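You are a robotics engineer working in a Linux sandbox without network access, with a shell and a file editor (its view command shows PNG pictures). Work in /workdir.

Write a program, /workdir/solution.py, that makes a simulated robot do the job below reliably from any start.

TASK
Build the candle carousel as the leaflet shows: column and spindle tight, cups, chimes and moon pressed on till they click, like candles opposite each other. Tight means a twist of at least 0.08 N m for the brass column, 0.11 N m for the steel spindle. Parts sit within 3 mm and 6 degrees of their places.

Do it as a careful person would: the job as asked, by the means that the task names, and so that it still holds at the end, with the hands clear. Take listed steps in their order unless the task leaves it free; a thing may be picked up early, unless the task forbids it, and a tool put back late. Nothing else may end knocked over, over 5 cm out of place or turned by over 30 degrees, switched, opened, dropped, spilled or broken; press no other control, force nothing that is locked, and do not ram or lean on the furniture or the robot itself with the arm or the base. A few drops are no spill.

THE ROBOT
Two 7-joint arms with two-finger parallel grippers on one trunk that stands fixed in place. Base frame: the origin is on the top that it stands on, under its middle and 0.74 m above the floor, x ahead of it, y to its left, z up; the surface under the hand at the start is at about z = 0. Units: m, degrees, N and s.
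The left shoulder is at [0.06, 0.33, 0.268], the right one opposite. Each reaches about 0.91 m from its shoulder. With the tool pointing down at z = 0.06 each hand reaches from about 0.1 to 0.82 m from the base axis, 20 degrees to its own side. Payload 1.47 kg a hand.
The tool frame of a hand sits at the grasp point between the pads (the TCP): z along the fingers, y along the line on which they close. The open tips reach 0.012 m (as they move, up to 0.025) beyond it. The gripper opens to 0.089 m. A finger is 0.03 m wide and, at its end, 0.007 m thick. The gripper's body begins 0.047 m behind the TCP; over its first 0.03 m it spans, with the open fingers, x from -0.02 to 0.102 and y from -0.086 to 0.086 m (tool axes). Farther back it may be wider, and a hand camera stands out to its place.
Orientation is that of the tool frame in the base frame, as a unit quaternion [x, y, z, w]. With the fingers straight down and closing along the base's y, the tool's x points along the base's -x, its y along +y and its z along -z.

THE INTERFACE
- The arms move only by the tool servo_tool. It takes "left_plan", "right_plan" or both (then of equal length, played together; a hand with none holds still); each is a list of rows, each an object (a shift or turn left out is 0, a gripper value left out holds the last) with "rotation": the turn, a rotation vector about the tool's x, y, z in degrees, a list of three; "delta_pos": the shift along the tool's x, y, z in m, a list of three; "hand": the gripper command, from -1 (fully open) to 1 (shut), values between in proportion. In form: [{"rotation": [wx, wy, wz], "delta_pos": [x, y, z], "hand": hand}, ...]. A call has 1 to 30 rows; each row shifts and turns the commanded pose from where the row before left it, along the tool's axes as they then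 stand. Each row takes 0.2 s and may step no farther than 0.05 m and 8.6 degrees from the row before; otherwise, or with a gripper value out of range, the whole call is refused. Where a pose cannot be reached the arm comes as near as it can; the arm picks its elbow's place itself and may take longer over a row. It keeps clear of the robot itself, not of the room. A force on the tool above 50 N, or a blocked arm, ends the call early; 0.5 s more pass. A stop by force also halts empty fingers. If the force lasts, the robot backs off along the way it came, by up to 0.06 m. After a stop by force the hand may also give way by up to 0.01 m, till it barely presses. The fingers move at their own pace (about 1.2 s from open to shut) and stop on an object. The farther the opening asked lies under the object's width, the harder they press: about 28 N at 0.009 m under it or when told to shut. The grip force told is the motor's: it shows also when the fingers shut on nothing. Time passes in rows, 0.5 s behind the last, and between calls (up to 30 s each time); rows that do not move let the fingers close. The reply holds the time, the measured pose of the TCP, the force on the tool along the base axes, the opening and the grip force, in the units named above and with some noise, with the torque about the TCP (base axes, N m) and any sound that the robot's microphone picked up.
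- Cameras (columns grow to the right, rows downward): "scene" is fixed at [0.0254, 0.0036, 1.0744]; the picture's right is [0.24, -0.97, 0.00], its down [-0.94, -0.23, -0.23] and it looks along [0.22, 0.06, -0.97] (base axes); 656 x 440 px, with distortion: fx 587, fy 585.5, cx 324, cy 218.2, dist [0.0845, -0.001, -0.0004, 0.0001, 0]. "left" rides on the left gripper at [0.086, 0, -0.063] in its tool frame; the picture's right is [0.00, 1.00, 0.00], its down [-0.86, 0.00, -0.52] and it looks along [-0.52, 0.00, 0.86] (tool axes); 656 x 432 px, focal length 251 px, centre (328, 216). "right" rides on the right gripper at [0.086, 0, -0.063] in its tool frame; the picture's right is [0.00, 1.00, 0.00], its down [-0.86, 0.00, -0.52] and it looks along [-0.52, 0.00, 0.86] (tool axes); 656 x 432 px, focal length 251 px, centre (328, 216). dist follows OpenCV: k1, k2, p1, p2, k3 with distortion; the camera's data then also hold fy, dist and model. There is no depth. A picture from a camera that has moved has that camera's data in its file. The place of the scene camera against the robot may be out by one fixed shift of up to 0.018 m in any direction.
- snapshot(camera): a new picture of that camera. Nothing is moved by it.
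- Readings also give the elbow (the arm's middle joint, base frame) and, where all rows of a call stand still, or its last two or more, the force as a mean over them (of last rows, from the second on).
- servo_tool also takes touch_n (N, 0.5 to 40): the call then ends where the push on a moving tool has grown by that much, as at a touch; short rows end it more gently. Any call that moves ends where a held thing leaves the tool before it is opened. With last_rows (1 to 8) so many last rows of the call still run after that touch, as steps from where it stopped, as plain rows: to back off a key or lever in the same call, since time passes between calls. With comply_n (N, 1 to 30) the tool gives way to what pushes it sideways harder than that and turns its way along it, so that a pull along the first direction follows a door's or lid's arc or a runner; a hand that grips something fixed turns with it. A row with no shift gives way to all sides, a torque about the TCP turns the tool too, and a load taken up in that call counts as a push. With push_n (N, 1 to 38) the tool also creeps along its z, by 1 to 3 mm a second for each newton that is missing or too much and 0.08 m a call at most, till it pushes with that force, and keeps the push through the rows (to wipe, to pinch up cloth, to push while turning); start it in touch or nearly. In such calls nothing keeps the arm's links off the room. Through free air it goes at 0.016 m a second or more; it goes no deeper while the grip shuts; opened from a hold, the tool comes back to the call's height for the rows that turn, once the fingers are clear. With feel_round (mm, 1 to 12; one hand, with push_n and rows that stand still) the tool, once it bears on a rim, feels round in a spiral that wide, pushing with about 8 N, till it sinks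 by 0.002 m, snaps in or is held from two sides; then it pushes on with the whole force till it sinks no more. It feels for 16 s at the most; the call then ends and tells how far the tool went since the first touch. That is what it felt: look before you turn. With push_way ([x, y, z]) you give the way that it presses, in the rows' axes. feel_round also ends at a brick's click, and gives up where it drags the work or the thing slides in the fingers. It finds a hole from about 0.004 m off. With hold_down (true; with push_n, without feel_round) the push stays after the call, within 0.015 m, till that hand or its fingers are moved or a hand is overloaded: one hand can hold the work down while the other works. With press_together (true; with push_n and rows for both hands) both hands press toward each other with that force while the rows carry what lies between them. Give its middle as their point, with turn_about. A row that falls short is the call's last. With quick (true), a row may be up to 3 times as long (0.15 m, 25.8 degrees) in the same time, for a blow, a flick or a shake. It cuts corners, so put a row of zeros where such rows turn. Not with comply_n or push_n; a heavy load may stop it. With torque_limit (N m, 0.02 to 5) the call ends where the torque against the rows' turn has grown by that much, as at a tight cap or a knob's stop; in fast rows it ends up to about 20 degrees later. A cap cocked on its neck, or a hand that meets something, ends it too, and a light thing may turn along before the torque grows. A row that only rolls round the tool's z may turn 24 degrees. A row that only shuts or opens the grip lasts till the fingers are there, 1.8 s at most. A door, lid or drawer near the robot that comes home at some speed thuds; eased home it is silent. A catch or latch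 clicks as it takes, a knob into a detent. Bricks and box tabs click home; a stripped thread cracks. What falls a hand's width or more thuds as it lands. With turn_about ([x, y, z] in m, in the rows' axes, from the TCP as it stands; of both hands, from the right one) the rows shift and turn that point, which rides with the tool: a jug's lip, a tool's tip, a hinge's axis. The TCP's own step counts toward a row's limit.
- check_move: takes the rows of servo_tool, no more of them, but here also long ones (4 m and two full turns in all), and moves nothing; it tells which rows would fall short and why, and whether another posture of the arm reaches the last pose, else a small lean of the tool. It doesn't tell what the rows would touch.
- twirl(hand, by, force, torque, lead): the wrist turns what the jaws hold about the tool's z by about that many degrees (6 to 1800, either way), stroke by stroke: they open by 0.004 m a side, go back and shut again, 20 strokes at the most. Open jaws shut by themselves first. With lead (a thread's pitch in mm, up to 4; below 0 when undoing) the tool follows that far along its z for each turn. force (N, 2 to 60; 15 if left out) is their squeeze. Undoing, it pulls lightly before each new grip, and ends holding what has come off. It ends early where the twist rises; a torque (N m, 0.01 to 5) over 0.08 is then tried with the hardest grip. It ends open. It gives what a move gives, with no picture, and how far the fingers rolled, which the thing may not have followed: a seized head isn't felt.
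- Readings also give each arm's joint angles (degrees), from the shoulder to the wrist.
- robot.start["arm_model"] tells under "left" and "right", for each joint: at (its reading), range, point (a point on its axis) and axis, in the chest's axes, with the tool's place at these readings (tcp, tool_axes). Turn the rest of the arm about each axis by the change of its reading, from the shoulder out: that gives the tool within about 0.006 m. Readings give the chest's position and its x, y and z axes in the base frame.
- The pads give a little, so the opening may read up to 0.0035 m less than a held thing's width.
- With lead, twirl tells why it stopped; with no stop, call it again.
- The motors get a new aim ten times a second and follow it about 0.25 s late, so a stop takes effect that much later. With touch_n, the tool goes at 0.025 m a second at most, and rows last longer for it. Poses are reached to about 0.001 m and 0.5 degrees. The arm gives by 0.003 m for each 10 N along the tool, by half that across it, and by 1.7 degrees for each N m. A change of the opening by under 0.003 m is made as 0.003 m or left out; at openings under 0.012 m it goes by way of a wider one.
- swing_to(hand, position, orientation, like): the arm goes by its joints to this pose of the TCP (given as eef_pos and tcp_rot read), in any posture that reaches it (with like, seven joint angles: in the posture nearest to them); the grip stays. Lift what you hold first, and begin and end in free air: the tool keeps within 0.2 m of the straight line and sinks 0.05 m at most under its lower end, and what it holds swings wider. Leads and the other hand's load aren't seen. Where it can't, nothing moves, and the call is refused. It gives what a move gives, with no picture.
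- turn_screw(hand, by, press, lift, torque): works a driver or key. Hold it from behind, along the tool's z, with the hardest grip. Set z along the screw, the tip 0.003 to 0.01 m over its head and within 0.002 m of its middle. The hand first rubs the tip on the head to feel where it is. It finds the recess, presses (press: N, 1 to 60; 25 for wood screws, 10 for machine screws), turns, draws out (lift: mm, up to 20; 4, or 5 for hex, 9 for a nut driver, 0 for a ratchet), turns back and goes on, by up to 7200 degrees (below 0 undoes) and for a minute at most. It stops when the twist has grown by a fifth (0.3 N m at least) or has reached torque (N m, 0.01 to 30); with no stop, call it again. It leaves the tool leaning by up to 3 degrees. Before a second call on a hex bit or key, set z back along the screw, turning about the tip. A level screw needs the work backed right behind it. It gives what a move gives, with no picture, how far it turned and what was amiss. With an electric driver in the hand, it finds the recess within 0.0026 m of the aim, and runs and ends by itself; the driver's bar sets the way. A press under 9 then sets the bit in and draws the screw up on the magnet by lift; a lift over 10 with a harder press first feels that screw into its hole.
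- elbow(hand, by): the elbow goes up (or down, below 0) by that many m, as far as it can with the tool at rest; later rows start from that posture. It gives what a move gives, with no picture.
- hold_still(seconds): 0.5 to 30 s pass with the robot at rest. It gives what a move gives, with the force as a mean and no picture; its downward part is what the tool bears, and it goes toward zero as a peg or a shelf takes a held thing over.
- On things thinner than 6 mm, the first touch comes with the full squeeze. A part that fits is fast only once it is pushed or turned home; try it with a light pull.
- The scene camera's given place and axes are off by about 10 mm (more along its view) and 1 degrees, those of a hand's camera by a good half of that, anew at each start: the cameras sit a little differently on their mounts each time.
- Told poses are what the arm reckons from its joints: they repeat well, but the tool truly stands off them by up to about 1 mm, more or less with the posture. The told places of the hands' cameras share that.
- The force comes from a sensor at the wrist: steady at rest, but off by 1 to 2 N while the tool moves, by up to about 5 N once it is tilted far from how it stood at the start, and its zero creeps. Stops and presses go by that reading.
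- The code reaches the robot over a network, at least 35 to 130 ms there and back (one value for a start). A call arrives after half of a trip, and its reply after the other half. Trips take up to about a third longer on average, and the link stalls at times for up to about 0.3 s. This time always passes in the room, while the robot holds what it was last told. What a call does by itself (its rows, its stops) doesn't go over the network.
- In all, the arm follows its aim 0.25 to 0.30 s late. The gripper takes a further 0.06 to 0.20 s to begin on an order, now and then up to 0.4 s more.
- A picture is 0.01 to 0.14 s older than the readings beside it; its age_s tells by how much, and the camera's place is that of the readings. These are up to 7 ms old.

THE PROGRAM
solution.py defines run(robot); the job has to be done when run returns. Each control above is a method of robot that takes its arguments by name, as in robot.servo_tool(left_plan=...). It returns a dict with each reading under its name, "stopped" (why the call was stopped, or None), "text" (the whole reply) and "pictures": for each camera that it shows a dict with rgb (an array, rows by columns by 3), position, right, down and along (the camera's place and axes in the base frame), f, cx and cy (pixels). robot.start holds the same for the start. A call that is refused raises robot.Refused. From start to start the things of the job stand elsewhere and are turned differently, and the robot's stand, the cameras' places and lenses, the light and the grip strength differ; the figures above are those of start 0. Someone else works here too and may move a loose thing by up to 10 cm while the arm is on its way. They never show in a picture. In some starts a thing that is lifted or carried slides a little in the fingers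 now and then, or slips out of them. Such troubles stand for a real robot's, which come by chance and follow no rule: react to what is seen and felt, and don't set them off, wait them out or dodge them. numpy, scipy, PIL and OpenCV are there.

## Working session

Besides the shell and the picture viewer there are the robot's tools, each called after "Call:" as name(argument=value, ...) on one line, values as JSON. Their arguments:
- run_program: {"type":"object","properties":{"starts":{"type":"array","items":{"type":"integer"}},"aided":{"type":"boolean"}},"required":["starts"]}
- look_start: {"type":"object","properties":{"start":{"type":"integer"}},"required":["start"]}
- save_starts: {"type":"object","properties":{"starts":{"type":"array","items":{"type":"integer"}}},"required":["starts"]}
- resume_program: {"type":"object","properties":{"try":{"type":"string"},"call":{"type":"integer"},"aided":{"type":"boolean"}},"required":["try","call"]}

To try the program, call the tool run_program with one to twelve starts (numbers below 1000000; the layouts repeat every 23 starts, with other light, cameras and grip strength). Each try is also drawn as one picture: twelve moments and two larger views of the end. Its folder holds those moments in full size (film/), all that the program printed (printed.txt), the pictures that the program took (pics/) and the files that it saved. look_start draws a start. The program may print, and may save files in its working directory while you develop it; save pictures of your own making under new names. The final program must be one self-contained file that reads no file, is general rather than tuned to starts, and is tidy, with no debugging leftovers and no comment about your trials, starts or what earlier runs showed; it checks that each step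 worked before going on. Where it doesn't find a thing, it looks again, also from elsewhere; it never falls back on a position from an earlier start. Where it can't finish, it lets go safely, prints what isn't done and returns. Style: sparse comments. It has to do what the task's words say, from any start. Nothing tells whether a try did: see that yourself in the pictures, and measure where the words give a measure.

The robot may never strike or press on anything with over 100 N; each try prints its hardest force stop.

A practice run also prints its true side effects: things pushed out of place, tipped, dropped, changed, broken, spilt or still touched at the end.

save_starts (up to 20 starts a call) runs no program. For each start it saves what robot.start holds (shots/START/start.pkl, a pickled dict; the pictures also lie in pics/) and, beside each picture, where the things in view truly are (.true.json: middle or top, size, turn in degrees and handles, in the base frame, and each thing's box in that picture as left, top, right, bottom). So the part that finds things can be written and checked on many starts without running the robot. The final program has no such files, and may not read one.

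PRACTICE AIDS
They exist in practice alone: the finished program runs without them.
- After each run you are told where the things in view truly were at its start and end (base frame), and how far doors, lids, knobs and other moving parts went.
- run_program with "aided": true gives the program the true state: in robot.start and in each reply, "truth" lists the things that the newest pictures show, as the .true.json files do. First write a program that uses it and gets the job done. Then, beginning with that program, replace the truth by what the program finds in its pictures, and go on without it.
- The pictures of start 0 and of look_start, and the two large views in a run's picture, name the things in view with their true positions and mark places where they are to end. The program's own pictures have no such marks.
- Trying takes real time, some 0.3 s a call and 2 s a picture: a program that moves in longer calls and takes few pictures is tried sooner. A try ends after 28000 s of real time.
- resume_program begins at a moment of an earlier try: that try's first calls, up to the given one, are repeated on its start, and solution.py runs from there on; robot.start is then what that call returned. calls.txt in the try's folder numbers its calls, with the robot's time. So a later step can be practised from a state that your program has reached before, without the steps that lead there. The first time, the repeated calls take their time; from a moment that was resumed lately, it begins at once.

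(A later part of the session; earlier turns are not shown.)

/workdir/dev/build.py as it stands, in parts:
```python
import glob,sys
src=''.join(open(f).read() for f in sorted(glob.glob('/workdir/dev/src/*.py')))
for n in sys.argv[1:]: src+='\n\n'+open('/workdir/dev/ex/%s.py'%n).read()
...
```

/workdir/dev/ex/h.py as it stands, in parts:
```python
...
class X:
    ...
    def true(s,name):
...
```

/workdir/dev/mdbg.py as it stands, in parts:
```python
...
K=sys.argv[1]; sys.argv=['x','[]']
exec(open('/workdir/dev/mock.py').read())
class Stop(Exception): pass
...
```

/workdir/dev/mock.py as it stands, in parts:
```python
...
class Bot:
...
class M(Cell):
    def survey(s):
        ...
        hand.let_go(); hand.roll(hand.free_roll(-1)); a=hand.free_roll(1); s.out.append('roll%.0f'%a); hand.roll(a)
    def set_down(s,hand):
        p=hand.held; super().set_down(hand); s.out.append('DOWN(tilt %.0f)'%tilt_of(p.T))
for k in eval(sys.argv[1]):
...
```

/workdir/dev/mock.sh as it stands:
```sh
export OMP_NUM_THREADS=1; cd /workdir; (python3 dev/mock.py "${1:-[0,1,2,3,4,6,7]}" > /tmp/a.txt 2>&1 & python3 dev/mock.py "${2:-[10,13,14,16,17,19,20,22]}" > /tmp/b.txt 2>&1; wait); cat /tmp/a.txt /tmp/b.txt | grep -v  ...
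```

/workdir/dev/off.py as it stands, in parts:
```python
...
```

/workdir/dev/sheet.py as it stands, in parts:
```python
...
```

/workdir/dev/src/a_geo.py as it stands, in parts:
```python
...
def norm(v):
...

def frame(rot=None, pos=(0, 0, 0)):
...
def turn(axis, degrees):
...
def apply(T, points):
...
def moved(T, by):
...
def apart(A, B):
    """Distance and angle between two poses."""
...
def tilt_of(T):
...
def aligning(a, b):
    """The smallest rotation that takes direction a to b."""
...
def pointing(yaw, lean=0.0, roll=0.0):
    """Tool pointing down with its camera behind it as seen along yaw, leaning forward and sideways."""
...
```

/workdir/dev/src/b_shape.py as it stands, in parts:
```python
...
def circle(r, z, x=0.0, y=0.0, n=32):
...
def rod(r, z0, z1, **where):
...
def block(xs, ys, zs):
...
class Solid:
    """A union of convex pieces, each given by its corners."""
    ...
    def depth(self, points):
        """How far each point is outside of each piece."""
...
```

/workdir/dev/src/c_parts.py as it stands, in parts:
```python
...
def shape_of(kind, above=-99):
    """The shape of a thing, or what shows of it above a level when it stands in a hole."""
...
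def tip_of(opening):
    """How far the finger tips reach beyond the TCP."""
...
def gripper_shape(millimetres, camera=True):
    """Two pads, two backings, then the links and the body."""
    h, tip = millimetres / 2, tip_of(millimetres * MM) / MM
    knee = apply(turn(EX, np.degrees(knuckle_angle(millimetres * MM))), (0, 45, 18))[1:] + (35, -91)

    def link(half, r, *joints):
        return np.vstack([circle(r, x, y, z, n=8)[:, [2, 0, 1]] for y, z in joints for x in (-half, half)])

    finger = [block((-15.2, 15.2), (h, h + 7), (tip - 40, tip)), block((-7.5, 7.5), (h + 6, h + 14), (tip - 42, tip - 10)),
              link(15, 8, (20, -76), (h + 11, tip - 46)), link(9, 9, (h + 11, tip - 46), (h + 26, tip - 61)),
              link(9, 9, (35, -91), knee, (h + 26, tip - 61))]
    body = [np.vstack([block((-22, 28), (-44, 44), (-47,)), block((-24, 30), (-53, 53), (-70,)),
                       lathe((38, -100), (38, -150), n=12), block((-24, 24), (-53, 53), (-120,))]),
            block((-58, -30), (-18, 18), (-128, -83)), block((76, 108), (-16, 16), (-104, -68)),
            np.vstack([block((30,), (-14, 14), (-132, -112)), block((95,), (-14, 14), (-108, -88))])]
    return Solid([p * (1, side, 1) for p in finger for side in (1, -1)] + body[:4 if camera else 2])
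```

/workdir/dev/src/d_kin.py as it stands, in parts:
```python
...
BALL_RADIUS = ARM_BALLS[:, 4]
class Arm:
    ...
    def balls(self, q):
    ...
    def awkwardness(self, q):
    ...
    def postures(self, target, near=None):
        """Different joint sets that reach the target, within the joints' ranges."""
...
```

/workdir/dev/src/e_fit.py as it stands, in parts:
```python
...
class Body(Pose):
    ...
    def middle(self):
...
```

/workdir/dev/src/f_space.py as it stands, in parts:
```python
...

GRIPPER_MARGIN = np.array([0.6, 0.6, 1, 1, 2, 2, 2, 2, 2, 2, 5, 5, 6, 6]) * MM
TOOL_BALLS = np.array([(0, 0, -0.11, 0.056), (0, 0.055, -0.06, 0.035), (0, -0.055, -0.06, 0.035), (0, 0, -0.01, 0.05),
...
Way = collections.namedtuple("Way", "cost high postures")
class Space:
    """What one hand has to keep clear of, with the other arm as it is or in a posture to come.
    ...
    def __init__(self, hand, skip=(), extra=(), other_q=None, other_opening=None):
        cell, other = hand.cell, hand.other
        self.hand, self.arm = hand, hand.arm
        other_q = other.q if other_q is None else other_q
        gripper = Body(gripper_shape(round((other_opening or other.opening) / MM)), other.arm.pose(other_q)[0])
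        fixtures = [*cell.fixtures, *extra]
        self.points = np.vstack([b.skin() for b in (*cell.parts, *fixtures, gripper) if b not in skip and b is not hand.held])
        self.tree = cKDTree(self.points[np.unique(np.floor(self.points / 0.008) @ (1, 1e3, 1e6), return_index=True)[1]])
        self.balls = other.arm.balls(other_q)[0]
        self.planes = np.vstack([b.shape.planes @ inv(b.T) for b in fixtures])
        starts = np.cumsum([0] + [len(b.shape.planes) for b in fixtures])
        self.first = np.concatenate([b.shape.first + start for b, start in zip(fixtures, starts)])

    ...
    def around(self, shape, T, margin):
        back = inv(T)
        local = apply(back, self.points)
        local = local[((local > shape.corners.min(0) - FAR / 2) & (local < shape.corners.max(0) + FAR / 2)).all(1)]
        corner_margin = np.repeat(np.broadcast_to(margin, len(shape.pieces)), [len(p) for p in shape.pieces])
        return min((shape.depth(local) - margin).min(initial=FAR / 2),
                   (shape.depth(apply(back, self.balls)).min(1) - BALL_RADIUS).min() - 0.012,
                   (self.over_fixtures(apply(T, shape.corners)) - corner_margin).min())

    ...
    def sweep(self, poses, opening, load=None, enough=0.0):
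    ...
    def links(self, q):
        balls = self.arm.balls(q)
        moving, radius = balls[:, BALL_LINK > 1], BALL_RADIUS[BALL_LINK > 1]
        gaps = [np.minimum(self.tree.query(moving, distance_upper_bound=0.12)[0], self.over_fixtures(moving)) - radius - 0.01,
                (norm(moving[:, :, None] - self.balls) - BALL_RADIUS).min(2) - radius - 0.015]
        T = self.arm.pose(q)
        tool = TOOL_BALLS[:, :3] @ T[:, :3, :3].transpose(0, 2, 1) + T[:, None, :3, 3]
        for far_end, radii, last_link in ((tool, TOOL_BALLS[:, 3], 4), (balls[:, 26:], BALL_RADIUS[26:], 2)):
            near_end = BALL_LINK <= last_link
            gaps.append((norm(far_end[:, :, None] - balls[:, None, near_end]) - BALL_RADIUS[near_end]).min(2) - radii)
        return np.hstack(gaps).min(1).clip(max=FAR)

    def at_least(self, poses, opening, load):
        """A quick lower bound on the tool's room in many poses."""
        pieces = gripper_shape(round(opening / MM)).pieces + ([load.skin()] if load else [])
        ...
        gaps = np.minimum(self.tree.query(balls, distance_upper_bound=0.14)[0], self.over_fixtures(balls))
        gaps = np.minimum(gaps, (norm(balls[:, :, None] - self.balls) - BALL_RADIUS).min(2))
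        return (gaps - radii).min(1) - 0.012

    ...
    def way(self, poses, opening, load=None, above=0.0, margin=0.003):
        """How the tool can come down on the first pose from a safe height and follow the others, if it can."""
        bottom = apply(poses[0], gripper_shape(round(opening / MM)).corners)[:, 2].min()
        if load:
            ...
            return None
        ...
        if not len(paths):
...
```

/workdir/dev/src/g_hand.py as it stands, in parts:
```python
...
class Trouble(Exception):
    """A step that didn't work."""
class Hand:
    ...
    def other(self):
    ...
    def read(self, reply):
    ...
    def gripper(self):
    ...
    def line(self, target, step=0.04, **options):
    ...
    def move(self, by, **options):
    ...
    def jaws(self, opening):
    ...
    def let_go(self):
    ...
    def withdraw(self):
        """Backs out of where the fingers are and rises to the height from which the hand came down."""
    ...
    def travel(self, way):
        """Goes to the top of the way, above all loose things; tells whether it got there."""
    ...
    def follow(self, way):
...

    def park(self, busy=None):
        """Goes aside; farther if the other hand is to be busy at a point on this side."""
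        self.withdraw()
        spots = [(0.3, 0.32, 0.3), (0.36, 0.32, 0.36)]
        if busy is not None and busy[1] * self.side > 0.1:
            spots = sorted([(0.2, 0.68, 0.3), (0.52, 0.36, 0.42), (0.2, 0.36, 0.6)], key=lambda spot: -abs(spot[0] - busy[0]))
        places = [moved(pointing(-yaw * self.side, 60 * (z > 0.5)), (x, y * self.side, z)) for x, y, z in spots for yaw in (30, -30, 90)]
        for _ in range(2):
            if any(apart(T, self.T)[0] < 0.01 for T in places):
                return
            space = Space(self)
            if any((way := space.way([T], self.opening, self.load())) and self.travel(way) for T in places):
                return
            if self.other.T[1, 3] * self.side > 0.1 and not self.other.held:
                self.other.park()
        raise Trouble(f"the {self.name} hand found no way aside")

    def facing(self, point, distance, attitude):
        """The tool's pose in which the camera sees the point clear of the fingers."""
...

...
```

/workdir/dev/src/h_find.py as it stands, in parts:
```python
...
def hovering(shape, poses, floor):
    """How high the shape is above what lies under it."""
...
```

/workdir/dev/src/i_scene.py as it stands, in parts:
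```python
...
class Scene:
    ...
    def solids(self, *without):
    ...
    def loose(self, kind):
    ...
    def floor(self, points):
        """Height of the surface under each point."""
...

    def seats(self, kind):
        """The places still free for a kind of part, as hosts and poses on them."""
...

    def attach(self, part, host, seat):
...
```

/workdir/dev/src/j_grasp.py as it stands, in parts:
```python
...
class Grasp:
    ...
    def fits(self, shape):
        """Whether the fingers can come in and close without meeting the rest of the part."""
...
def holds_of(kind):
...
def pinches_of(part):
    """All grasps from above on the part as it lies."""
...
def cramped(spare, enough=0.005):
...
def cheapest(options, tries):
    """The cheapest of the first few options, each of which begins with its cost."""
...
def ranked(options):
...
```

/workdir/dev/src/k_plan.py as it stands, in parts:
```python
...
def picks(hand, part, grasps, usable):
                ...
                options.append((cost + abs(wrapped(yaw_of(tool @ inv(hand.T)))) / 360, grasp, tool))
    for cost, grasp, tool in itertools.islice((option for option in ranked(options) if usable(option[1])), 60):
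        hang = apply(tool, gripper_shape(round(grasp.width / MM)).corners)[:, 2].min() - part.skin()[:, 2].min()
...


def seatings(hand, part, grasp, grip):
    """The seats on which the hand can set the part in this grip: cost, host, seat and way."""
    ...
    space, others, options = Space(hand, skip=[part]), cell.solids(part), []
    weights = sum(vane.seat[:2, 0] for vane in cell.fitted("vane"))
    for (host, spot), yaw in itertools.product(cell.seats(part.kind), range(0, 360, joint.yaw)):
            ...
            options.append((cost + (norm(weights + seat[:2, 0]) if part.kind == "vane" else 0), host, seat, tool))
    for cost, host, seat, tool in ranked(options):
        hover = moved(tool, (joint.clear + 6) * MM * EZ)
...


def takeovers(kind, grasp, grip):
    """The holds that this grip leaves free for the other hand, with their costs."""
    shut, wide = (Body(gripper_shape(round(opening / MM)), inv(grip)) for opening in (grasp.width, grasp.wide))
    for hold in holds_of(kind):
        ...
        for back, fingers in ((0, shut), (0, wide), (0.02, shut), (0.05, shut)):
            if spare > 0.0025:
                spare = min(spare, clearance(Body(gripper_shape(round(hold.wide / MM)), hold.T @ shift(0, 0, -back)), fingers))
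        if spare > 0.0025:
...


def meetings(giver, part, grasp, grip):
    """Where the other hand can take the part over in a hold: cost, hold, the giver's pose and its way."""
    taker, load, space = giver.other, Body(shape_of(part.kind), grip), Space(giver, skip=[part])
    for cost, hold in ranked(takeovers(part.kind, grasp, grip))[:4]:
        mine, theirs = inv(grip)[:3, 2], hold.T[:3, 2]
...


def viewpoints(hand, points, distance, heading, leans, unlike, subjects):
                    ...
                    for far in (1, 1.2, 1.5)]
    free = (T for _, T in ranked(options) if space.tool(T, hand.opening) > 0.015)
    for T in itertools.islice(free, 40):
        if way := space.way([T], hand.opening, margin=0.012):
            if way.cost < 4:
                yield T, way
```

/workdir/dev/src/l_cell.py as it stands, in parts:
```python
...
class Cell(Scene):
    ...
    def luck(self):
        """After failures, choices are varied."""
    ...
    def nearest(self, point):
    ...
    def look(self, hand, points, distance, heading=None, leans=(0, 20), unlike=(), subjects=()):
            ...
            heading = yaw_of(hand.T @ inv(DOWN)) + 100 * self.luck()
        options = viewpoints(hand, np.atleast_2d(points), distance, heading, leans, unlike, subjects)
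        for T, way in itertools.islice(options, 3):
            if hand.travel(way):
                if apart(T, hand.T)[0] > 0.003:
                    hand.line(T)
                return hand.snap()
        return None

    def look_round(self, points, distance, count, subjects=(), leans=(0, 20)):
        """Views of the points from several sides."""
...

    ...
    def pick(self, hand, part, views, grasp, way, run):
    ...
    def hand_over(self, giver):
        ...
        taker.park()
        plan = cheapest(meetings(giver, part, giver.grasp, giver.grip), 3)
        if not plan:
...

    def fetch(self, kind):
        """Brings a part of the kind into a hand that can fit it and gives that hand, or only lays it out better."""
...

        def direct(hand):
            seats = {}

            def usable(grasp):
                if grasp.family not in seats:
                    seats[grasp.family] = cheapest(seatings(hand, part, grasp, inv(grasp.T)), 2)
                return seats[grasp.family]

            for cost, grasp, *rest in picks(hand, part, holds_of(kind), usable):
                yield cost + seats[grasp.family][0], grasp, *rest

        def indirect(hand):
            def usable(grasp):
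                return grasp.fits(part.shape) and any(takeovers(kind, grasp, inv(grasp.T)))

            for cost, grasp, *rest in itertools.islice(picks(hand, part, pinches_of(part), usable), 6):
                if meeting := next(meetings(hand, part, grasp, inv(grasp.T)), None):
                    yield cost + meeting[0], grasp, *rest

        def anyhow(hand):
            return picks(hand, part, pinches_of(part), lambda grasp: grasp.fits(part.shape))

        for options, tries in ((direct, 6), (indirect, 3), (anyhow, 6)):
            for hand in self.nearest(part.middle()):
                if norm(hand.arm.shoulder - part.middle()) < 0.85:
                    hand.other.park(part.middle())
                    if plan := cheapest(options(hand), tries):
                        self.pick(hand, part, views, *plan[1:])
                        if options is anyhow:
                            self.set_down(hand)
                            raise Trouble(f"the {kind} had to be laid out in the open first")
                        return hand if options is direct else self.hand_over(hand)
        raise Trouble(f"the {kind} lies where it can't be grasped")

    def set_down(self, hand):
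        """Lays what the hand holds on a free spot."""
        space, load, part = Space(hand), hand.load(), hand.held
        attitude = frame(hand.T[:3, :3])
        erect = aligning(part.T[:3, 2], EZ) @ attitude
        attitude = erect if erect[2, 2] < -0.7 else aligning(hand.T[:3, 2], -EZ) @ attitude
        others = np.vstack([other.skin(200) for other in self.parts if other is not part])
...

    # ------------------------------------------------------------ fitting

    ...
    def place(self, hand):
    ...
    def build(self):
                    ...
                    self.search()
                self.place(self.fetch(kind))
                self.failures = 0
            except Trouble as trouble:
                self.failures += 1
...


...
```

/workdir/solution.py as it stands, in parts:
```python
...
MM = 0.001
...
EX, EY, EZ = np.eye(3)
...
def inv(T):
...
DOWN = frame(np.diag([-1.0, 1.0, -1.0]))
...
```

```bash
cd /workdir; python3 - <<'E'
def sub(p,old,new,n=1):
    p='dev/src/'+p; s=open(p).read(); assert s.count(old)>=1,(p,old); open(p,'w').write(s.replace(old,new))
def between(p,a,b,new):
    p='dev/src/'+p; s=open(p).read(); i=s.index(a); j=s.index(b,i); open(p,'w').write(s[:i]+new+s[j:])
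sub('c_parts.py',"""block((95,), (-14, 14), (-108, -88))])]
    return Solid([p * (1, side, 1) for p in finger for side in (1, -1)] + body[:4 if camera else 2])""",
"""block((95,), (-14, 14), (-108, -88))]),
            rod(40, -280, -150, n=8)]
    return Solid([p * (1, side, 1) for p in finger for side in (1, -1)] + body[:5 if camera else 2])""")
sub('c_parts.py','"""Two pads, two backings, then the links and the body."""','"""Two pads, two backings, then the links, the body, the camera and the wrist."""')
sub('f_space.py',"5, 5, 6, 6]) * MM","5, 5, 6, 6, 6]) * MM")
between('g_hand.py','    def park(self','    def facing(','''    def park(self, busy=None):
        """Goes aside; farther if the other hand is to be busy at a point on this side."""
        self.withdraw()
        spots = [(0.3, 0.32, 0.3), (0.2, 0.68, 0.3), (0.52, 0.36, 0.42), (0.2, 0.36, 0.6)]
        if busy is not None and busy[1] * self.side > 0.1:
            spots = [spots[2], spots[3]] if busy[0] < 0.3 else [spots[1], spots[3]]
        places = [moved(pointing(-yaw * self.side, 60 * (z > 0.5)), (x, y * self.side, z))
                  for x, y, z in spots for yaw in (30, -30, 90)]
        if any(apart(T, self.T)[0] < 0.01 for T in places):
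            return
        space = Space(self)
        ways = filter(None, (space.way([T], self.opening, self.load()) for T in places))
        if not any(self.travel(way) for way in itertools.islice(ways, 4)):
            raise Trouble(f"the {self.name} hand found no way aside")

''')
sub('i_scene.py','''    def seats(self, kind):''','''    def openness(self, points, part):
        """How far the points lie, seen from above, from the other parts, the boards' edges and the robot."""
        rims = [body.skin() for body in (*self.solids(part), *self.room[1:])]
        rims += [circle(0.065, 0, 0.06, y) for y in (-0.33, 0.33)]
        return cKDTree(np.vstack(rims)[:, :2]).query(points[..., :2])[0]

    def seats(self, kind):''')
between('k_plan.py','def seatings(','    weights = sum(','''def drags(hand, part):
    """Where the shut fingertips can bear on the part to draw it into the open: cost, pose, shift and way."""
    cell, space, skin, shut = hand.cell, Space(hand, skip=[part]), part.skin(), gripper_shape(0)
    shifts = circle(0.05, 0, n=16)
    shifts = [by for by in shifts if min(space.around(part.shape, moved(part.T, s * by + 0.004 * EZ), 0) for s in (0.2, 0.6, 1)) > 0]
    options = []
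    for point, yaw, lean in itertools.product(part.skin(40), range(0, 360, 30), (0, 20, 40)):
        attitude = pointing(yaw, lean)
        tool = moved(attitude, point - apply(attitude, (0.015 * (lean > 0), 0, tip_of(0))))
        if shut.depth(apply(inv(tool), skin)).min() > -MM and (spare := space.tool(tool, 0)) > 0:
            options.append((100 * (point[2] - skin[:, 2].min()) + lean / 40 + cramped(spare) + cell.luck(), tool))
    for cost, tool in ranked(options)[:40]:
        for by in sorted(shifts, key=lambda by: -cell.openness(skin + by, part).min())[:4]:
            end = moved(tool, by)
            if space.sweep([tool, end, moved(end, 0.08 * EZ)], 0) > 0 and (way := space.way([tool, end], 0, margin=0.0005)):
                yield cost + way.cost, tool, by, way
                break


def seatings(hand, part, grasp, grip, other_q=None):
    """The seats on which the hand can set the part in this grip: cost, host, seat and way."""
    cell, joint = hand.cell, JOINTS[part.kind]
    space, others, options = Space(hand, [part], (), other_q), cell.solids(part), []
''')
between('k_plan.py','def takeovers(','    shut, wide =','''def fitting_costs(hand, part):
    """A function that gives the cost of fitting the part from a hold, with the other hand parked; inf if it can't be."""
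    costs = {}

    def cost(hold):
        if hold.family not in costs:
            costs[hold.family] = (cheapest(seatings(hand, part, hold, inv(hold.T), PARKED), 2) or [np.inf])[0]
        return costs[hold.family]

    return cost


def takeovers(kind, grasp, grip, fitting):
    """The holds that this grip leaves free for the other hand, with their costs."""
''')
sub('k_plan.py','''        if spare > 0.0025:
            yield hold.cost + cramped(spare), hold''','''        if spare > 0.0025 and fitting(hold) < np.inf:
            yield hold.cost + cramped(spare) + fitting(hold), hold''')
sub('k_plan.py','def meetings(giver, part, grasp, grip):','def meetings(giver, part, grasp, grip, fitting):')
sub('k_plan.py','takeovers(part.kind, grasp, grip))','takeovers(part.kind, grasp, grip, fitting))')
sub('k_plan.py','''viewpoints

def picks''','''viewpoints

PARKED = np.array([-4.0, -49, 4, 144, 3, 85, 148])


def picks''')
sub('l_cell.py','meetings(giver, part, giver.grasp, giver.grip), 3)','meetings(giver, part, giver.grasp, giver.grip, fitting_costs(taker, part)), 3)')
between('l_cell.py','        def direct(hand):','    # ------------------------------------------------------------ fitting','''        def direct(hand):
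            fitting = fitting_costs(hand, part)
            for cost, hold, *rest in picks(hand, part, holds_of(kind), lambda hold: fitting(hold) < np.inf):
                yield cost + fitting(hold), hold, *rest

        def indirect(hand):
            def usable(grasp):
                return grasp.fits(part.shape) and any(takeovers(kind, grasp, inv(grasp.T), fitting))

            fitting = fitting_costs(hand.other, part)
            for cost, grasp, *rest in itertools.islice(picks(hand, part, pinches_of(part), usable), 6):
                if meeting := next(meetings(hand, part, grasp, inv(grasp.T), fitting), None):
                    yield cost + meeting[0], grasp, *rest

        def anyhow(hand):
            return picks(hand, part, pinches_of(part), lambda grasp: grasp.fits(part.shape))

        def dragging(hand):
            return drags(hand, part)

        hands = [hand for hand in self.nearest(part.middle()) if norm(hand.arm.shoulder - part.middle()) < 0.85]
        for (options, tries), hand in itertools.product(((direct, 6), (indirect, 3), (anyhow, 6), (dragging, 3)), hands):
            hand.other.park(part.middle())
            if plan := cheapest(options(hand), tries):
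                if options is dragging:
                    return self.drag(hand, part, *plan[1:])
                self.pick(hand, part, views, *plan[1:])
                return hand if options is direct else self.hand_over(hand) if options is indirect else self.set_down(hand)
        raise Trouble(f"the {kind} lies where it can't be grasped")

    def drag(self, hand, part, tool, by, way):
        hand.withdraw()
        hand.jaws(0)
        hand.follow(way)
        hand.line(moved(tool, 0.008 * EZ), step=0.02, rest=2)
        if hand.line(moved(tool, -0.003 * EZ), step=0.0015, touch_n=3):
            hand.move(by - 0.0005 * EZ, step=0.004)
            part.T = moved(part.T, by)
        hand.withdraw()

    def set_down(self, hand):
        """Lays what the hand holds on an open spot, upright if it can."""
        space, load, part = Space(hand), hand.load(), hand.held
        level = [aligning(part.T[:3, 2], EZ) @ frame(hand.T[:3, :3]), frame(hand.T[:3, :3]),
                 aligning(hand.T[:3, 2], -EZ) @ frame(hand.T[:3, :3])]
        attitude = next(T for T in level if T[2, 2] < -0.6)
        spots = np.array([(x, y * hand.side, 0) for x in np.arange(0.2, 0.47, 0.02) for y in np.arange(0.04, 0.4, 0.02)])
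        spots[:, 2] = self.floor(spots)
        room = np.minimum(self.openness(spots, part), 0.075) - 0.05 * norm(spots - (0.34, 0.18 * hand.side, 0))
        best = [spots[i] for i in np.argsort(-room) if spots[i, 2] != 0.014][:12]
        for spot, yaw in itertools.product(best, (0, 90, -90, 180)):
            T = turn(EZ, yaw) @ attitude
            lowest = np.vstack([apply(T @ load.T, load.shape.corners), apply(T, hand.gripper().shape.corners)])[:, 2].min()
            T = moved(T, spot + (0.006 - lowest) * EZ - apply(T, load.middle()) * (1, 1, 0))
            if (way := space.way([T], hand.grasp.wide, load)) and hand.travel(way):
                hand.line(T, step=0.02, rest=2)
                hand.move(-0.03 * EZ, step=0.002, touch_n=3)
                hand.let_go()
                return hand.withdraw()
        raise Trouble(f"there is no place to lay the {part.kind} down")

''')
sub('l_cell.py','''                self.place(self.fetch(kind))
                self.failures = 0
''','''                holder = self.fetch(kind) or self.fetch(kind) or self.fetch(kind)
                if not holder:
                    raise Trouble(f"the {kind} doesn't come to lie well")
                self.place(holder)
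                self.failures = 0
''')
sub('l_cell.py',"def look_round(self, points, distance, count, subjects=(), leans=(0, 20)):","def look_round(self, points, distance, count, subjects=(), leans=(0, 20, 40)):")
E
cat >> dev/mock.py <<'E'
E
python3 - <<'E'
p='/workdir/dev/mock.py'; s=open(p).read()
s=s.replace("    def set_down(s,hand):","    def drag(s,hand,part,tool,by,way):\n        super().drag(hand,part,tool,by,way); part.T=moved(part.T,by); s.out.append('DRAG(%s %s tilt %.0f)'%(hand.name[0],(by*1000).round(),tilt_of(tool@inv(DOWN))))\n    def set_down(s,hand):")
s=s.replace("p=hand.held; super().set_down(hand); s.out.append('DOWN(tilt %.0f)'%tilt_of(p.T))","p=hand.held; super().set_down(hand); p.T=moved(p.T,-hovering(p.shape,p.T[None],s.floor)[0]*EZ); s.out.append('DOWN(%s tilt %.0f)'%((p.middle()*100).round(),tilt_of(p.T)))")
open(p,'w').write(s)
E
bash dev/mock.sh "[1,3,6]" "[16,19,20]"
```

```text
      1 1 bar/r0 .. hub/r van/r1 van/r0 van/r1(-0.2) van/r1(-0.2) DRAG(r [ -0. -50.   0.] tilt 0) HO[ 37 -20  14] van/l1(-0.2) HO[ 37 -22  12] moo/l | t 990 calls 681 cpu 33
      1 3 bar/r0 .. hub/r van/r3 van/r1 van/r1(-0.2) van/r1(-0.2) DOWN([ 32. -20.   3.] tilt 85) HO[ 38 -21  13] van/l0(-0.2) HO[ 37 -22  12] moo/l | t 960 calls 663 cpu 29
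     11 vane: the vane lies where it can't be grasped; trying again
      1 6 bar/r0 .. hub/r van/r1 nolook(r) van/r0 van/r0(-0.2) van/r0(-0.2) nolook(r) nolook(r) nolook(r) nolook(r) nolook(r) nolook(r) | t 961 calls 651 cpu 150
      1 16 bar/r0 spi/r roll300 .. hub/r HO[ 30 -21  13] van/l0 van/r0 van/r1(-0.2) van/r1(-0.2) van/r1(-0.2) HO[ 37 -22  12] moo/l | t 943 calls 645 cpu 28
      1 19 bar/r3 .. hub/r van/r0 van/r0 van/r1(-0.2) van/r1(-0.2) HO[ 39 -21  25] van/l3 HO[ 37 -21  11] moo/l | t 925 calls 651 cpu 26
      1 20 DOWN([20. -8.  1.] tilt 0) bar/r0 .. hub/r van/r3 van/r1 HO[ 38 -21  18] van/l0(-0.2) van/r0(-0.2) van/r1(-0.2) HO[ 37 -22  24] moo/l | t 1012 calls 695 cpu 34
```

```bash
cd /workdir; cat dev/vdet.py; python3 - <<'E'
exec(open('/workdir/dev/lib.py').read())
parts,boards,leaf,wall=pickle.load(open('/workdir/dev/v/det6.pkl','rb'))
for k,T in parts:
    if k in('vane','moon','hub'): print(k,T[:3,3]*1000,'x',T[:3,0],'z',T[:3,2])
print([b[:3,3]*1000 for b in boards])
E
python3 dev/vdet.py "[(6,(101,-246,5))]"
```

```text
exec(open('/workdir/dev/off.py').read())
ims=[]
for k,at in eval(sys.argv[1]):
    c=Mini(k); P,T=survey(k); V=replay(c,P); s=Scene()
    for h in HANDS: c.hands[h].calibrate([v for v in V if v.name==h][0])
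    s.locate_fixtures(V); at=np.array(at)/1000
    parts=[Part(n,T) for n,T in pickle.load(open('/workdir/dev/v/det%d.pkl'%k,'rb'))[0]]
    vs=Search(V,'pale',[s.leaflet]).near(at).views
    for v in (vs+vs[-1:]*5)[:5]: ims.append(draw(v,parts,centre=v.project(at),half=48,scale=4,others=s.boards))
sheet(ims,'/workdir/dev/v/a.png',cols=5)
hub [ 446.75 -132.73   12.37] x [ 0.26  0.75 -0.61] z [0.   0.63 0.77]
moon [ 500.56 -253.58   29.25] x [0.21 0.98 0.  ] z [ 0.73 -0.15 -0.66]
vane [ 255.66 -383.88   19.54] x [-0.3   0.95 -0.1 ] z [-0.39 -0.03  0.92]
vane [ 359.99 -288.67   19.05] x [-0.   -1.   -0.02] z [ 0.03 -0.02  1.  ]
vane [ 417.66 -288.71   19.14] x [ 0.   -1.   -0.03] z [ 0.06 -0.03  1.  ]
vane [ 475.39 -288.62   19.21] x [ 0.01 -1.   -0.03] z [ 0.06 -0.03  1.  ]
vane [  68.11 -237.02    2.2 ] x [ 0.95 -0.26  0.18] z [0.26 0.97 0.04]
[array([351.91, 296.12,  -0.78]), array([ 359.68, -258.53,   -1.37])]
```

View /workdir/dev/v/a.png

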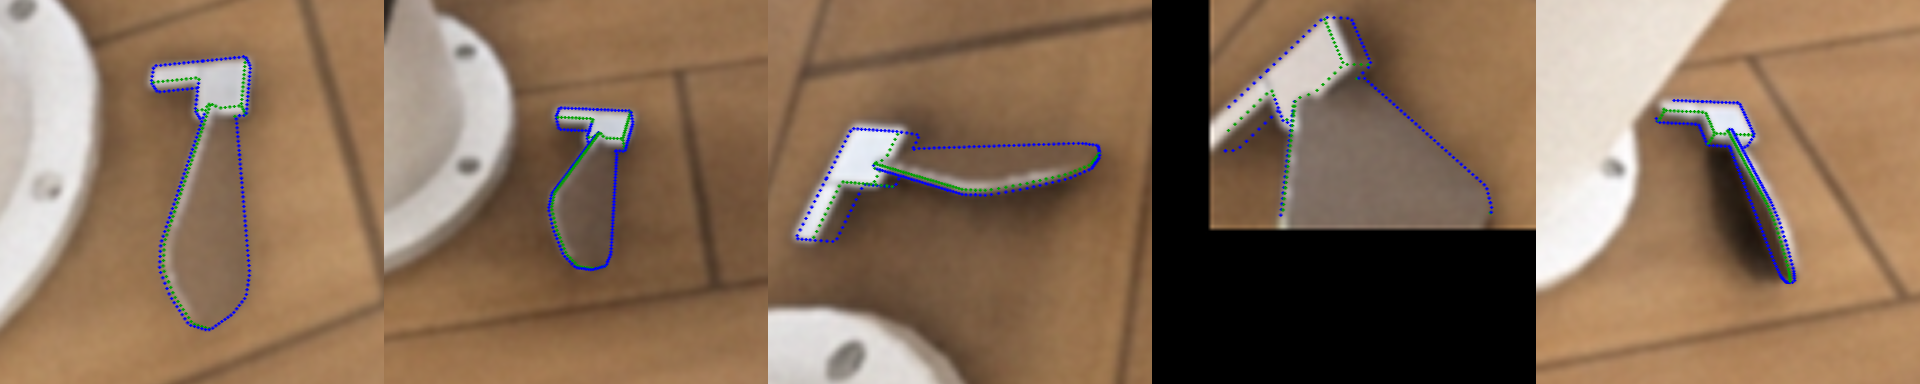

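```bash
cd /workdir; cat > dev/diag.py <<'E'
import sys
K,KIND,AT=eval(sys.argv[1]); sys.argv=['x','[]']
exec(open('/workdir/dev/mock.py').read())
c=M(Bot(K)); c.k=K; c.survey()
for kind in JOINTS:
    if kind==KIND: break
    for p in c.loose(kind): host,seat=c.seats(kind)[0]; p.shape=shape_of(kind); c.attach(p,host,seat)
part=min(c.loose(KIND),key=lambda p:norm(p.middle()-np.array(AT)/1000))
_way=Space.way
def way(s,poses,opening,load=None,above=0.0,margin=0.003):
    r=_way(s,poses,opening,load,above,margin)
    if DBG:
        high=moved(poses[0],0.07*EZ); P=s.arm.postures(high,s.hand.q); paths=s.arm.follow(P,[high,*poses]); ok=paths[~np.isnan(paths).any((1,2))]
        print('   way',r and round(r.cost,2),'dir',poses[0][:3,2],'sweep %.1f'%(1000*s.sweep([poses[0],high],opening,load,margin)),len(P),len(ok),len(ok) and (1000*s.links(ok.reshape(-1,7)).reshape(len(ok),-1).min(1).max()).round())
    return r
Space.way=way
for h in c.hands.values():
    DBG=0; h.other.park(part.middle()); DBG=1; print(h.name,'other at',h.other.T[:3,3],h.other.q.round())
    print(' picks',len(list(itertools.islice(picks(h,part,pinches_of(part),lambda g:g.fits(part.shape)),3))))
    print(' drags',len(list(itertools.islice(drags(h,part),3))))
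E
python3 dev/diag.py "(6,'vane',(101,-246,5))" | awk '{k=$0} {print}' | uniq | awk 'NR%6==1 || !/way/' | head -70
```

```text
left other at [ 0.52 -0.36  0.42] [ -4.  -0.   0.  86.  -0.  95. 146.]
 picks 0
 drags 0
right other at [0.3  0.32 0.3 ] [ -4. -49.   4. 144.   3.  85. 148.]
   way None dir [ 0.03  0.5  -0.87] sweep 25.0 4 0 0
   way None dir [ 0.28  0.44 -0.85] sweep 25.0 0 0 0
   way None dir [ 0.03  0.5  -0.87] sweep 25.0 7 0 0
   way None dir [ 0.28  0.44 -0.85] sweep 25.0 0 0 0
   way None dir [ 0.03  0.5  -0.87] sweep 25.0 0 0 0
   way None dir [ 0.28  0.44 -0.85] sweep 25.0 0 0 0
   way None dir [ 0.03  0.5  -0.87] sweep 25.0 0 0 0
   way None dir [ 0.03  0.5  -0.87] sweep 25.0 7 0 0
   way None dir [ 0.03  0.5  -0.87] sweep 25.0 0 0 0
   way None dir [ 0.28  0.44 -0.85] sweep 25.0 0 0 0
   way None dir [ 0.28  0.44 -0.85] sweep 25.0 0 0 0
   way None dir [-0.23  0.51 -0.83] sweep 25.0 7 7 -56.0
   way None dir [-0.47  0.5  -0.73] sweep 25.0 21 7 -47.0
   way None dir [ 0.03  0.5  -0.87] sweep 25.0 21 0 0
   way None dir [ 0.28  0.44 -0.85] sweep 25.0 15 0 0
   way None dir [ 0.28  0.44 -0.85] sweep 25.0 15 0 0
   way None dir [ 0.52  0.36 -0.78] sweep 25.0 15 0 0
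   way None dir [ 0.03  0.5  -0.87] sweep 25.0 22 0 0
   way None dir [-0.23  0.51 -0.83] sweep 25.0 20 7 -72.0
   way None dir [ 0.03  0.5  -0.87] sweep 25.0 4 0 0
 picks 0
   way None dir [ 0.  0. -1.] sweep 4.4 4 0 0
   way None dir [ 0.  0. -1.] sweep 4.4 6 3 -63.0
   way None dir [ 0.  0. -1.] sweep 4.4 4 1 -3.0
   way None dir [ 0.  0. -1.] sweep 4.4 4 3 -7.0
   way None dir [ 0.    0.34 -0.94] sweep 4.8 0 0 0
   way None dir [-0.3  -0.17 -0.94] sweep 4.8 3 1 -14.0
   way None dir [-0.3   0.17 -0.94] sweep 6.6 6 6 -45.0
   way None dir [-0.3  -0.17 -0.94] sweep 6.6 3 1 -7.0
 drags 0
```

```bash
cd /workdir; cat > dev/ed.py <<'E'
def sub(p,old,new):
    p='/workdir/dev/src/'+p; s=open(p).read(); assert s.count(old)==1,(p,s.count(old),old); open(p,'w').write(s.replace(old,new))
def span(p,a,b,new):
    p='/workdir/dev/src/'+p; s=open(p).read(); assert s.count(a)==1,(p,s.count(a),a); i=s.index(a); j=s.index(b,i) if b else len(s); open(p,'w').write(s[:i]+new+s[j:])
E
python3 - <<'E'
exec(open('/workdir/dev/ed.py').read())
sub('f_space.py',"""        self.balls = other.arm.balls(other_q)[0]
""","""        self.balls = np.vstack([other.arm.balls(other_q)[0], self.arm.shoulder - np.outer(np.arange(7) * 0.04, EZ)])
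        self.radii, self.unreachable = np.r_[BALL_RADIUS, [0.05] * 7], []
""")
sub('f_space.py',".min(1) - BALL_RADIUS).min() - 0.012",".min(1) - self.radii).min() - 0.012")
sub('f_space.py',"(norm(moving[:, :, None] - self.balls) - BALL_RADIUS)","(norm(moving[:, :, None] - self.balls[:-7]) - BALL_RADIUS)")
sub('f_space.py',"(norm(balls[:, :, None] - self.balls) - BALL_RADIUS)","(norm(balls[:, :, None] - self.balls) - self.radii)")
span('f_space.py',"        bottom = apply(poses[0], gripper_shape",None,'''        if any(np.abs(T - poses[0])[:3].max(0) @ (1, 1, 1, 10) < 0.4 for T in self.unreachable):
            return None
        bottom = apply(poses[0], gripper_shape(round(opening / MM)).corners)[:, 2].min()
        if load:
            bottom = min(bottom, apply(poses[0] @ load.T, load.shape.corners)[:, 2].min())
        high = moved(poses[0], max(0, max(above, self.hand.cell.level()) + 0.008 - bottom) * EZ)
        if self.sweep([poses[0], high], opening, load, margin) < margin:
            return None
        paths = self.arm.follow(self.arm.postures(high, self.hand.q), [high, *poses])
        paths = paths[~np.isnan(paths).any((1, 2))]
        spare = self.links(paths.reshape(-1, 7)).reshape(paths.shape[:2]).min(1)
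        paths, spare = paths[spare > 0.004], spare[spare > 0.004]
        if not len(paths):
            self.unreachable.append(poses[0])
            return None
        cost = self.arm.awkwardness(paths.reshape(-1, 7)).reshape(paths.shape[:2]).max(1)
        cost += np.abs(paths[:, 0] - self.hand.q).max(1) / 200 + np.maximum(0, 0.03 - spare) / 0.02
        return Way(cost.min(), high, paths[np.argsort(cost), 0])
''')
sub('k_plan.py',"for cost, grasp, tool in itertools.islice((option for option in ranked(options) if usable(option[1])), 60):","for cost, grasp, tool in (option for option in ranked(options) if usable(option[1])):")
sub('k_plan.py',"in ranked(options)[:40]:","in ranked(options):")
sub('k_plan.py',"""    free = (T for _, T in ranked(options) if space.tool(T, hand.opening) > 0.015)
    for T in itertools.islice(free, 40):
        if way := space.way([T], hand.opening, margin=0.012):
            if way.cost < 4:
                yield T, way""","""    for cost, T in ranked(options):
        if space.tool(T, hand.opening) > 0.015 and (way := space.way([T], hand.opening, margin=0.012)) and way.cost < 4:
            yield T, way""")
E
time python3 dev/diag.py "(6,'vane',(101,-246,5))" | uniq | awk 'NR%6==1 || !/way None/' | head -70
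```

```text
left other at [ 0.52 -0.36  0.42] [ -4.  -0.   0.  86.  -0.  95. 146.]
 picks 0
 drags 0
right other at [0.3  0.32 0.3 ] [ -4. -49.   4. 144.   3.  85. 148.]
 picks 0
 drags 0
real	0m3.095s
user	0m3.479s
sys	0m0.098s
```

```bash
cd /workdir; cat >> dev/diag.py <<'E'
    space=Space(h,[part]); print([round(1000*space.around(part.shape, moved(part.T, by*0.6 + 0.004 * EZ), 0),1) for by in circle(0.05,0,n=8)])
    point=apply(part.T,(0.005,0.003,0.007)); print(point)
    for lean in (0,20,40,55):
        out=[]
        for yaw in range(0,360,30):
            A=pointing(yaw,lean); T=moved(A, point - apply(A, (0.015 * (lean > 0), 0, tip_of(0))))
            P=h.arm.postures(T)
            out.append('%5.1f/%3.0f'%(1000*space.tool(T,0),1000*space.links(P).max() if len(P) else -99))
        print(lean,*out)
E
time python3 dev/diag.py "(6,'vane',(101,-246,5))" | uniq | awk 'NR%6==1 || !/way None/' | head -70
```

```text
left other at [ 0.52 -0.36  0.42] [ -4.  -0.   0.  86.  -0.  95. 146.]
 picks 0
 drags 0
[np.float64(2.4), np.float64(2.4), np.float64(2.4), np.float64(2.4), np.float64(2.4), np.float64(-12.6), np.float64(-15.6), np.float64(-3.6)]
[ 0.08 -0.23  0.  ]
0 -75.1/-85 -75.9/-85 -76.2/-85 -75.1/-85 -75.9/-85 -76.2/-85 -75.1/-85 -75.9/-85 -76.2/-85 -75.1/-85 -75.9/-85 -76.2/-85
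20 -30.2/-39 -45.1/-60 -72.7/-81 -80.3/-89 -50.5/-60 -30.2/-32 -23.8/-21 -10.2/-14 -12.9/-10  -7.6/-12 -19.6/-18 -26.2/-27
40 -25.0/-29 -39.5/-48 -76.6/-74 -78.3/-99 -54.6/-43 -30.5/  5 -17.5/ 44  -0.3/ 50  -5.3/  8  -1.0/ -7  -9.2/-10 -16.9/-16
55 -28.9/ -6 -44.8/-50 -80.9/-99 -83.4/-99 -54.6/-99 -32.6/ 29 -28.9/ 46 -28.9/ 46 -28.9/  6 -38.3/-47 -32.8/-39 -28.9/  8
right other at [0.3  0.32 0.3 ] [ -4. -49.   4. 144.   3.  85. 148.]
 picks 0
 drags 0
[np.float64(2.4), np.float64(2.4), np.float64(2.4), np.float64(2.4), np.float64(2.4), np.float64(-10.6), np.float64(-13.6), np.float64(-1.6)]
[ 0.08 -0.23  0.  ]
0 -25.3/-38 -24.7/-19 -41.9/-42 -62.8/-61 -15.6/-14 -30.5/-32 -25.3/-38 -18.5/-19 -27.1/ -7 -21.5/ -7 -17.6/ -7 -30.5/-32
20 -25.2/-40 -37.3/-99 -61.5/-99 -78.3/-99 -39.9/-99 -28.2/-40 -21.8/-32  -8.2/ -5 -10.9/ -4  -5.6/ -4 -17.6/ -4 -24.2/-21
40 -23.0/-35 -37.5/-56 -74.6/-67 -76.3/-79 -52.6/-51 -28.5/-48 -15.5/-14  -0.3/  5  -3.3/  8  -0.3/ -7  -7.2/  6 -14.9/  1
55 -28.9/-24 -42.8/-63 -78.9/-67 -81.4/-84 -52.6/-67 -30.6/-41 -28.9/  0 -28.9/ 11 -28.9/  6 -38.3/-47 -32.8/-38 -28.9/  6
real	0m3.812s
user	0m4.179s
sys	0m0.089s
```

```bash
cd /workdir; python3 - <<'E'
p='dev/diag.py'; s=open(p).read(); s=s[:s.index("    space=Space(h,[part]); print([round")]
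s+='''    space=Space(h,[part]); skin=part.skin(); shut=gripper_shape(0); n=collections.Counter()
    for point, yaw, lean in itertools.product(part.skin(40), range(0, 360, 30), (0, 20, 40)):
        attitude = pointing(yaw, lean)
        tool = moved(attitude, point - apply(attitude, (0.015 * (lean > 0), 0, tip_of(0))))
        a=shut.depth(apply(inv(tool), skin)).min() > -MM; b=space.tool(tool,0)>0
        n[lean,bool(a),bool(b)]+=1
        if a and b: print(point*1000,yaw,lean,space.tool(tool,0)*1000,[round(1000*space.sweep([tool,moved(tool,by),moved(tool,by+0.08*EZ)],0),1) for by in circle(0.05,0,n=8)[:4]])
    print(sorted(n.items()))
'''
open(p,'w').write(s)
E
time python3 dev/diag.py "(6,'vane',(101,-246,5))" | sed 's/np.float64//g' | head -90
```

```text
left other at [ 0.52 -0.36  0.42] [ -4.  -0.   0.  86.  -0.  95. 146.]
 picks 0
   way None dir [-0.64  0.   -0.77] sweep 0.2 16 16 50.0
   way None dir [-0.64  0.   -0.77] sweep 0.2 16 16 50.0
   way None dir [-0.64  0.   -0.77] sweep 0.2 16 16 50.0
   way None dir [-0.64  0.   -0.77] sweep 0.0 16 16 42.0
   way None dir [-0.64  0.   -0.77] sweep 0.0 16 16 42.0
 drags 0
[  67.97 -225.3     4.98] 270 40 0.8781349317872229 [(-4.3), (-0.7), (-2.3), (-0.5)]
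[ 110.03 -248.06   22.47] 180 40 0.040020163656329794 [(0.0), (0.0), (0.0), (-0.3)]
[ 132.82 -251.89   20.05] 180 40 0.2136116271500739 [(0.2), (0.2), (0.2), (-2.8)]
[((0, False, False), 342), ((0, True, False), 30), ((20, False, False), 204), ((20, False, True), 6), ((20, True, False), 162), ((40, False, False), 205), ((40, False, True), 4), ((40, True, False), 160), ((40, True, True), 3)]
right other at [0.3  0.32 0.3 ] [ -4. -49.   4. 144.   3.  85. 148.]
 picks 0
   way None dir [-0.64  0.   -0.77] sweep -0.0 18 17 13.0
   way None dir [-0.64  0.   -0.77] sweep -0.0 18 17 13.0
   way None dir [-0.64  0.   -0.77] sweep -0.0 18 17 13.0
   way None dir [-0.64  0.   -0.77] sweep -2.9 18 17 0.0
   way None dir [-0.64  0.   -0.77] sweep -2.9 18 17 0.0
   way None dir [-0.64  0.   -0.77] sweep 0.2 18 17 -1.0
   way None dir [-0.64  0.   -0.77] sweep 0.2 18 17 -1.0
   way None dir [-0.64  0.   -0.77] sweep -1.3 18 17 1.0
   way None dir [-0.64  0.   -0.77] sweep -1.3 18 17 1.0
 drags 0
[  67.97 -225.3     4.98] 270 40 2.878134931787218 [(-2.3), (-0.7), (-2.3), (-0.5)]
[ 107.03 -247.9    20.63] 180 40 0.24075156385567134 [(0.2), (0.2), (0.2), (-0.8)]
[ 107.03 -247.9    20.63] 300 40 0.48046069878374464 [(-1.5), (-1.0), (-1.8), (-0.0)]
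[ 110.03 -248.06   22.47] 180 40 2.0400201636563247 [(2.0), (2.0), (2.0), (-1.7)]
[ 110.03 -248.06   22.47] 300 40 1.7709135241821514 [(-1.7), (-0.4), (-2.4), (-1.2)]
[ 112.86 -249.25   23.71] 180 40 0.8492059756892816 [(0.8), (0.8), (0.8), (-0.2)]
[ 132.82 -251.89   20.05] 180 40 2.2136116271500685 [(2.2), (2.2), (2.2), (-0.8)]
[((0, False, False), 342), ((0, True, False), 30), ((20, False, False), 202), ((20, False, True), 8), ((20, True, False), 162), ((40, False, False), 202), ((40, False, True), 7), ((40, True, False), 156), ((40, True, True), 7)]
real	0m4.613s
user	0m4.997s
sys	0m0.089s
```

```bash
cd /workdir; python3 - <<'E'
exec(open('/workdir/dev/ed.py').read())
span('k_plan.py',"    for point, yaw, lean in itertools.product(part.skin(40)","def seatings(",'''    for point, yaw, lean, aside in itertools.product(part.skin(60), range(0, 360, 15), (0, 20, 35, 45), (-0.005, 0.005)):
        attitude = pointing(yaw, lean)
        tool = moved(attitude, point - apply(attitude, (0.015 if lean else 2.4 * aside, aside, tip_of(0))))
        if shut.depth(apply(inv(tool), skin)).min() > -MM and (spare := space.tool(tool, 0)) > 0:
            options.append((100 * (point[2] - skin[:, 2].min()) + lean / 40 + cramped(spare) + cell.luck(), tool))
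    shifts.sort(key=lambda by: -cell.openness(skin + by, part).mean())
    for cost, tool in ranked(options):
        for by in shifts[:4]:
            end = moved(tool, by)
            if space.sweep([tool, end, moved(end, 0.08 * EZ)], 0) > 0 and (way := space.way([tool, end], 0, margin=-MM)):
                yield cost + way.cost, tool, by, way
                break


''')
span('l_cell.py',"        if hand.line(moved(tool, -0.003 * EZ)","        hand.withdraw()\n\n    def set_down",'''        lowest = apply(tool, hand.gripper().shape.corners)[:, 2].min() - self.floor(part.middle())
        if hand.line(moved(tool, -lowest * EZ), step=0.0015, touch_n=4):
            hand.move(by, step=0.004)
            part.T = moved(part.T, by)
''')
E
bash dev/mock.sh "[1]" "[6]"
```

```text
      1 1 bar/r0 .. hub/r van/r1 van/r0 van/r1(-0.2) van/r1(-0.2) DRAG(r [ -0. -50.   0.] tilt 0) HO[ 37 -20  14] van/l1(-0.2) HO[ 37 -22  12] moo/l | t 978 calls 686 cpu 47
      1 6 bar/r0 .. hub/r van/r1 DRAG(r [ 0. 50.  0.] tilt 35) DOWN([ 32. -22.   3.] tilt 88) HO[ 38 -21  13] van/l0 van/r0(-0.2) van/r1(-0.2) van/r1(-0.2) HO[ 37 -23  18] moo/l | t 1003 calls 693 cpu 41
```

```bash
cd /workdir; ls runs/025_start4 runs/025_start4/film; ls runs/025_start4/pics | head -5; head -c 600 runs/025_start4/calls.txt; ls shots/4 shots/4/pics; python3 -c "
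import json;d=json.load(open('shots/4/pics/000_scene.true.json'));print(type(d));print(json.dumps(d)[:1500])"; du -sh runs; df -h /workdir | tail -1; cat dev/sheet.py
```

```text
runs/025_start4:
calls.txt
film
film.png
log.pkl
pics
pics.pkl
printed.txt
solution.py
state.pkl

runs/025_start4/film:
00_0s.png
01_9s.png
02_14s.png
03_20s.png
04_26s.png
05_34s.png
06_40s.png
07_46s.png
08_51s.png
09_59s.png
10_65s.png
11_65s.png
000_left.json
000_left.png
000_right.json
000_right.png
000_scene.json
1 2.0 s swing_to
2 3.2 s swing_to
3 3.3 s snapshot
4 9.4 s swing_to
5 9.4 s snapshot
6 10.7 s swing_to
7 10.7 s snapshot
8 12.8 s swing_to
9 12.8 s snapshot
10 14.4 s swing_to
11 14.5 s snapshot
12 20.4 s swing_to
13 20.5 s snapshot
14 24.1 s swing_to
15 24.2 s snapshot
16 25.8 s swing_to
17 25.9 s snapshot
18 29.2 s swing_to
19 29.2 s snapshot
20 33.7 s swing_to
21 40.2 s swing_to
22 40.3 s snapshot
23 46.3 s swing_to
24 46.4 s snapshot
25 48.4 s swing_to
26 48.5 s snapshot
27 51.3 s swing_to
28 51.4 s snapshot
29 52.9 s swing_to
30 52.9 s snapshot
31 58.9 s swing_to
32 58.9 s snapshot
33 62.shots/4:
pics
start.pkl

shots/4/pics:
000_left.json
000_left.png
000_left.true.json
000_right.json
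000_right.png
000_right.true.json
000_scene.json
000_scene.png
000_scene.true.json
<class 'dict'>
{"time_s": 0.0, "things": [{"name": "carousel base", "centre": [0.295, 0.047, 0.013], "size": [0.156, 0.156, 0.025], "yaw": 4.0, "tilt": 0, "foot_top_z": [0.0, 0.025], "box": [278, 180, 348, 244]}, {"name": "purple spell candle", "centre": [0.345, 0.416, 0.054], "size": [0.013, 0.013, 0.1], "yaw": -90.0, "tilt": 0, "foot_top_z": [0.004, 0.104], "box": [149, 135, 166, 160]}, {"name": "white spell candle", "centre": [0.415, 0.416, 0.054], "size": [0.013, 0.013, 0.1], "yaw": -90.0, "tilt": 0, "foot_top_z": [0.004, 0.104], "box": [160, 109, 176, 135]}, {"name": "bell bar", "centre": [0.135, -0.083, 0.02], "size": [0.098, 0.017, 0.019], "yaw": -42.0, "tilt": 15, "foot_top_z": [0.0, 0.04], "box": [336, 273, 377, 306]}, {"name": "rotor hub", "centre": [0.355, -0.134, 0.035], "size": [0.053, 0.05, 0.034], "yaw": -90.0, "tilt": 0, "foot_top_z": [0.018, 0.052], "box": [385, 188, 410, 212]}, {"name": "rotor vane", "centre": [0.018, -0.204, 0.01], "size": [0.074, 0.028, 0.029], "yaw": 161.0, "tilt": 90, "foot_top_z": [-0.011, 0.031], "box": [399, 342, 418, 380]}, {"name": "rotor vane", "centre": [0.252, -0.273, 0.02], "size": [0.074, 0.028, 0.029], "yaw": -90.0, "tilt": 3, "foot_top_z": [0.004, 0.036], "box": [436, 250, 473, 266]}, {"name": "rotor vane", "centre": [0.31, -0.273, 0.02], "size": [0.074, 0.028, 0.029], "yaw": -90.0, "tilt": 3, "foot_top_z": [0.004, 0.036], "box": [439, 225, 475, 241]}, {"name": "rotor vane", "centre": [0.368, -0.273, 0.02], "size": [0.074, 0.028, 0.029], "y
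806M	runs
/dev/vda        252G  2.4G   79G   3% /
import cv2, numpy as np, sys
def sheet(files, out, cols=2, scale=1.0, labels=None):
    ims=[cv2.imread(f) if isinstance(f,str) else f for f in files]
    h=max(i.shape[0] for i in ims); w=max(i.shape[1] for i in ims)
    rows=(len(ims)+cols-1)//cols
    S=np.zeros((rows*h,cols*w,3),np.uint8)
    for k,i in enumerate(ims):
        i=i.copy()
        if labels: cv2.putText(i,str(labels[k]),(5,20),0,0.7,(0,255,0),2)
        S[k//cols*h:k//cols*h+i.shape[0],k%cols*w:k%cols*w+i.shape[1]]=i
    if scale!=1: S=cv2.resize(S,None,fx=scale,fy=scale,interpolation=cv2.INTER_AREA if scale<1 else cv2.INTER_CUBIC)
    cv2.imwrite(out,S)
```

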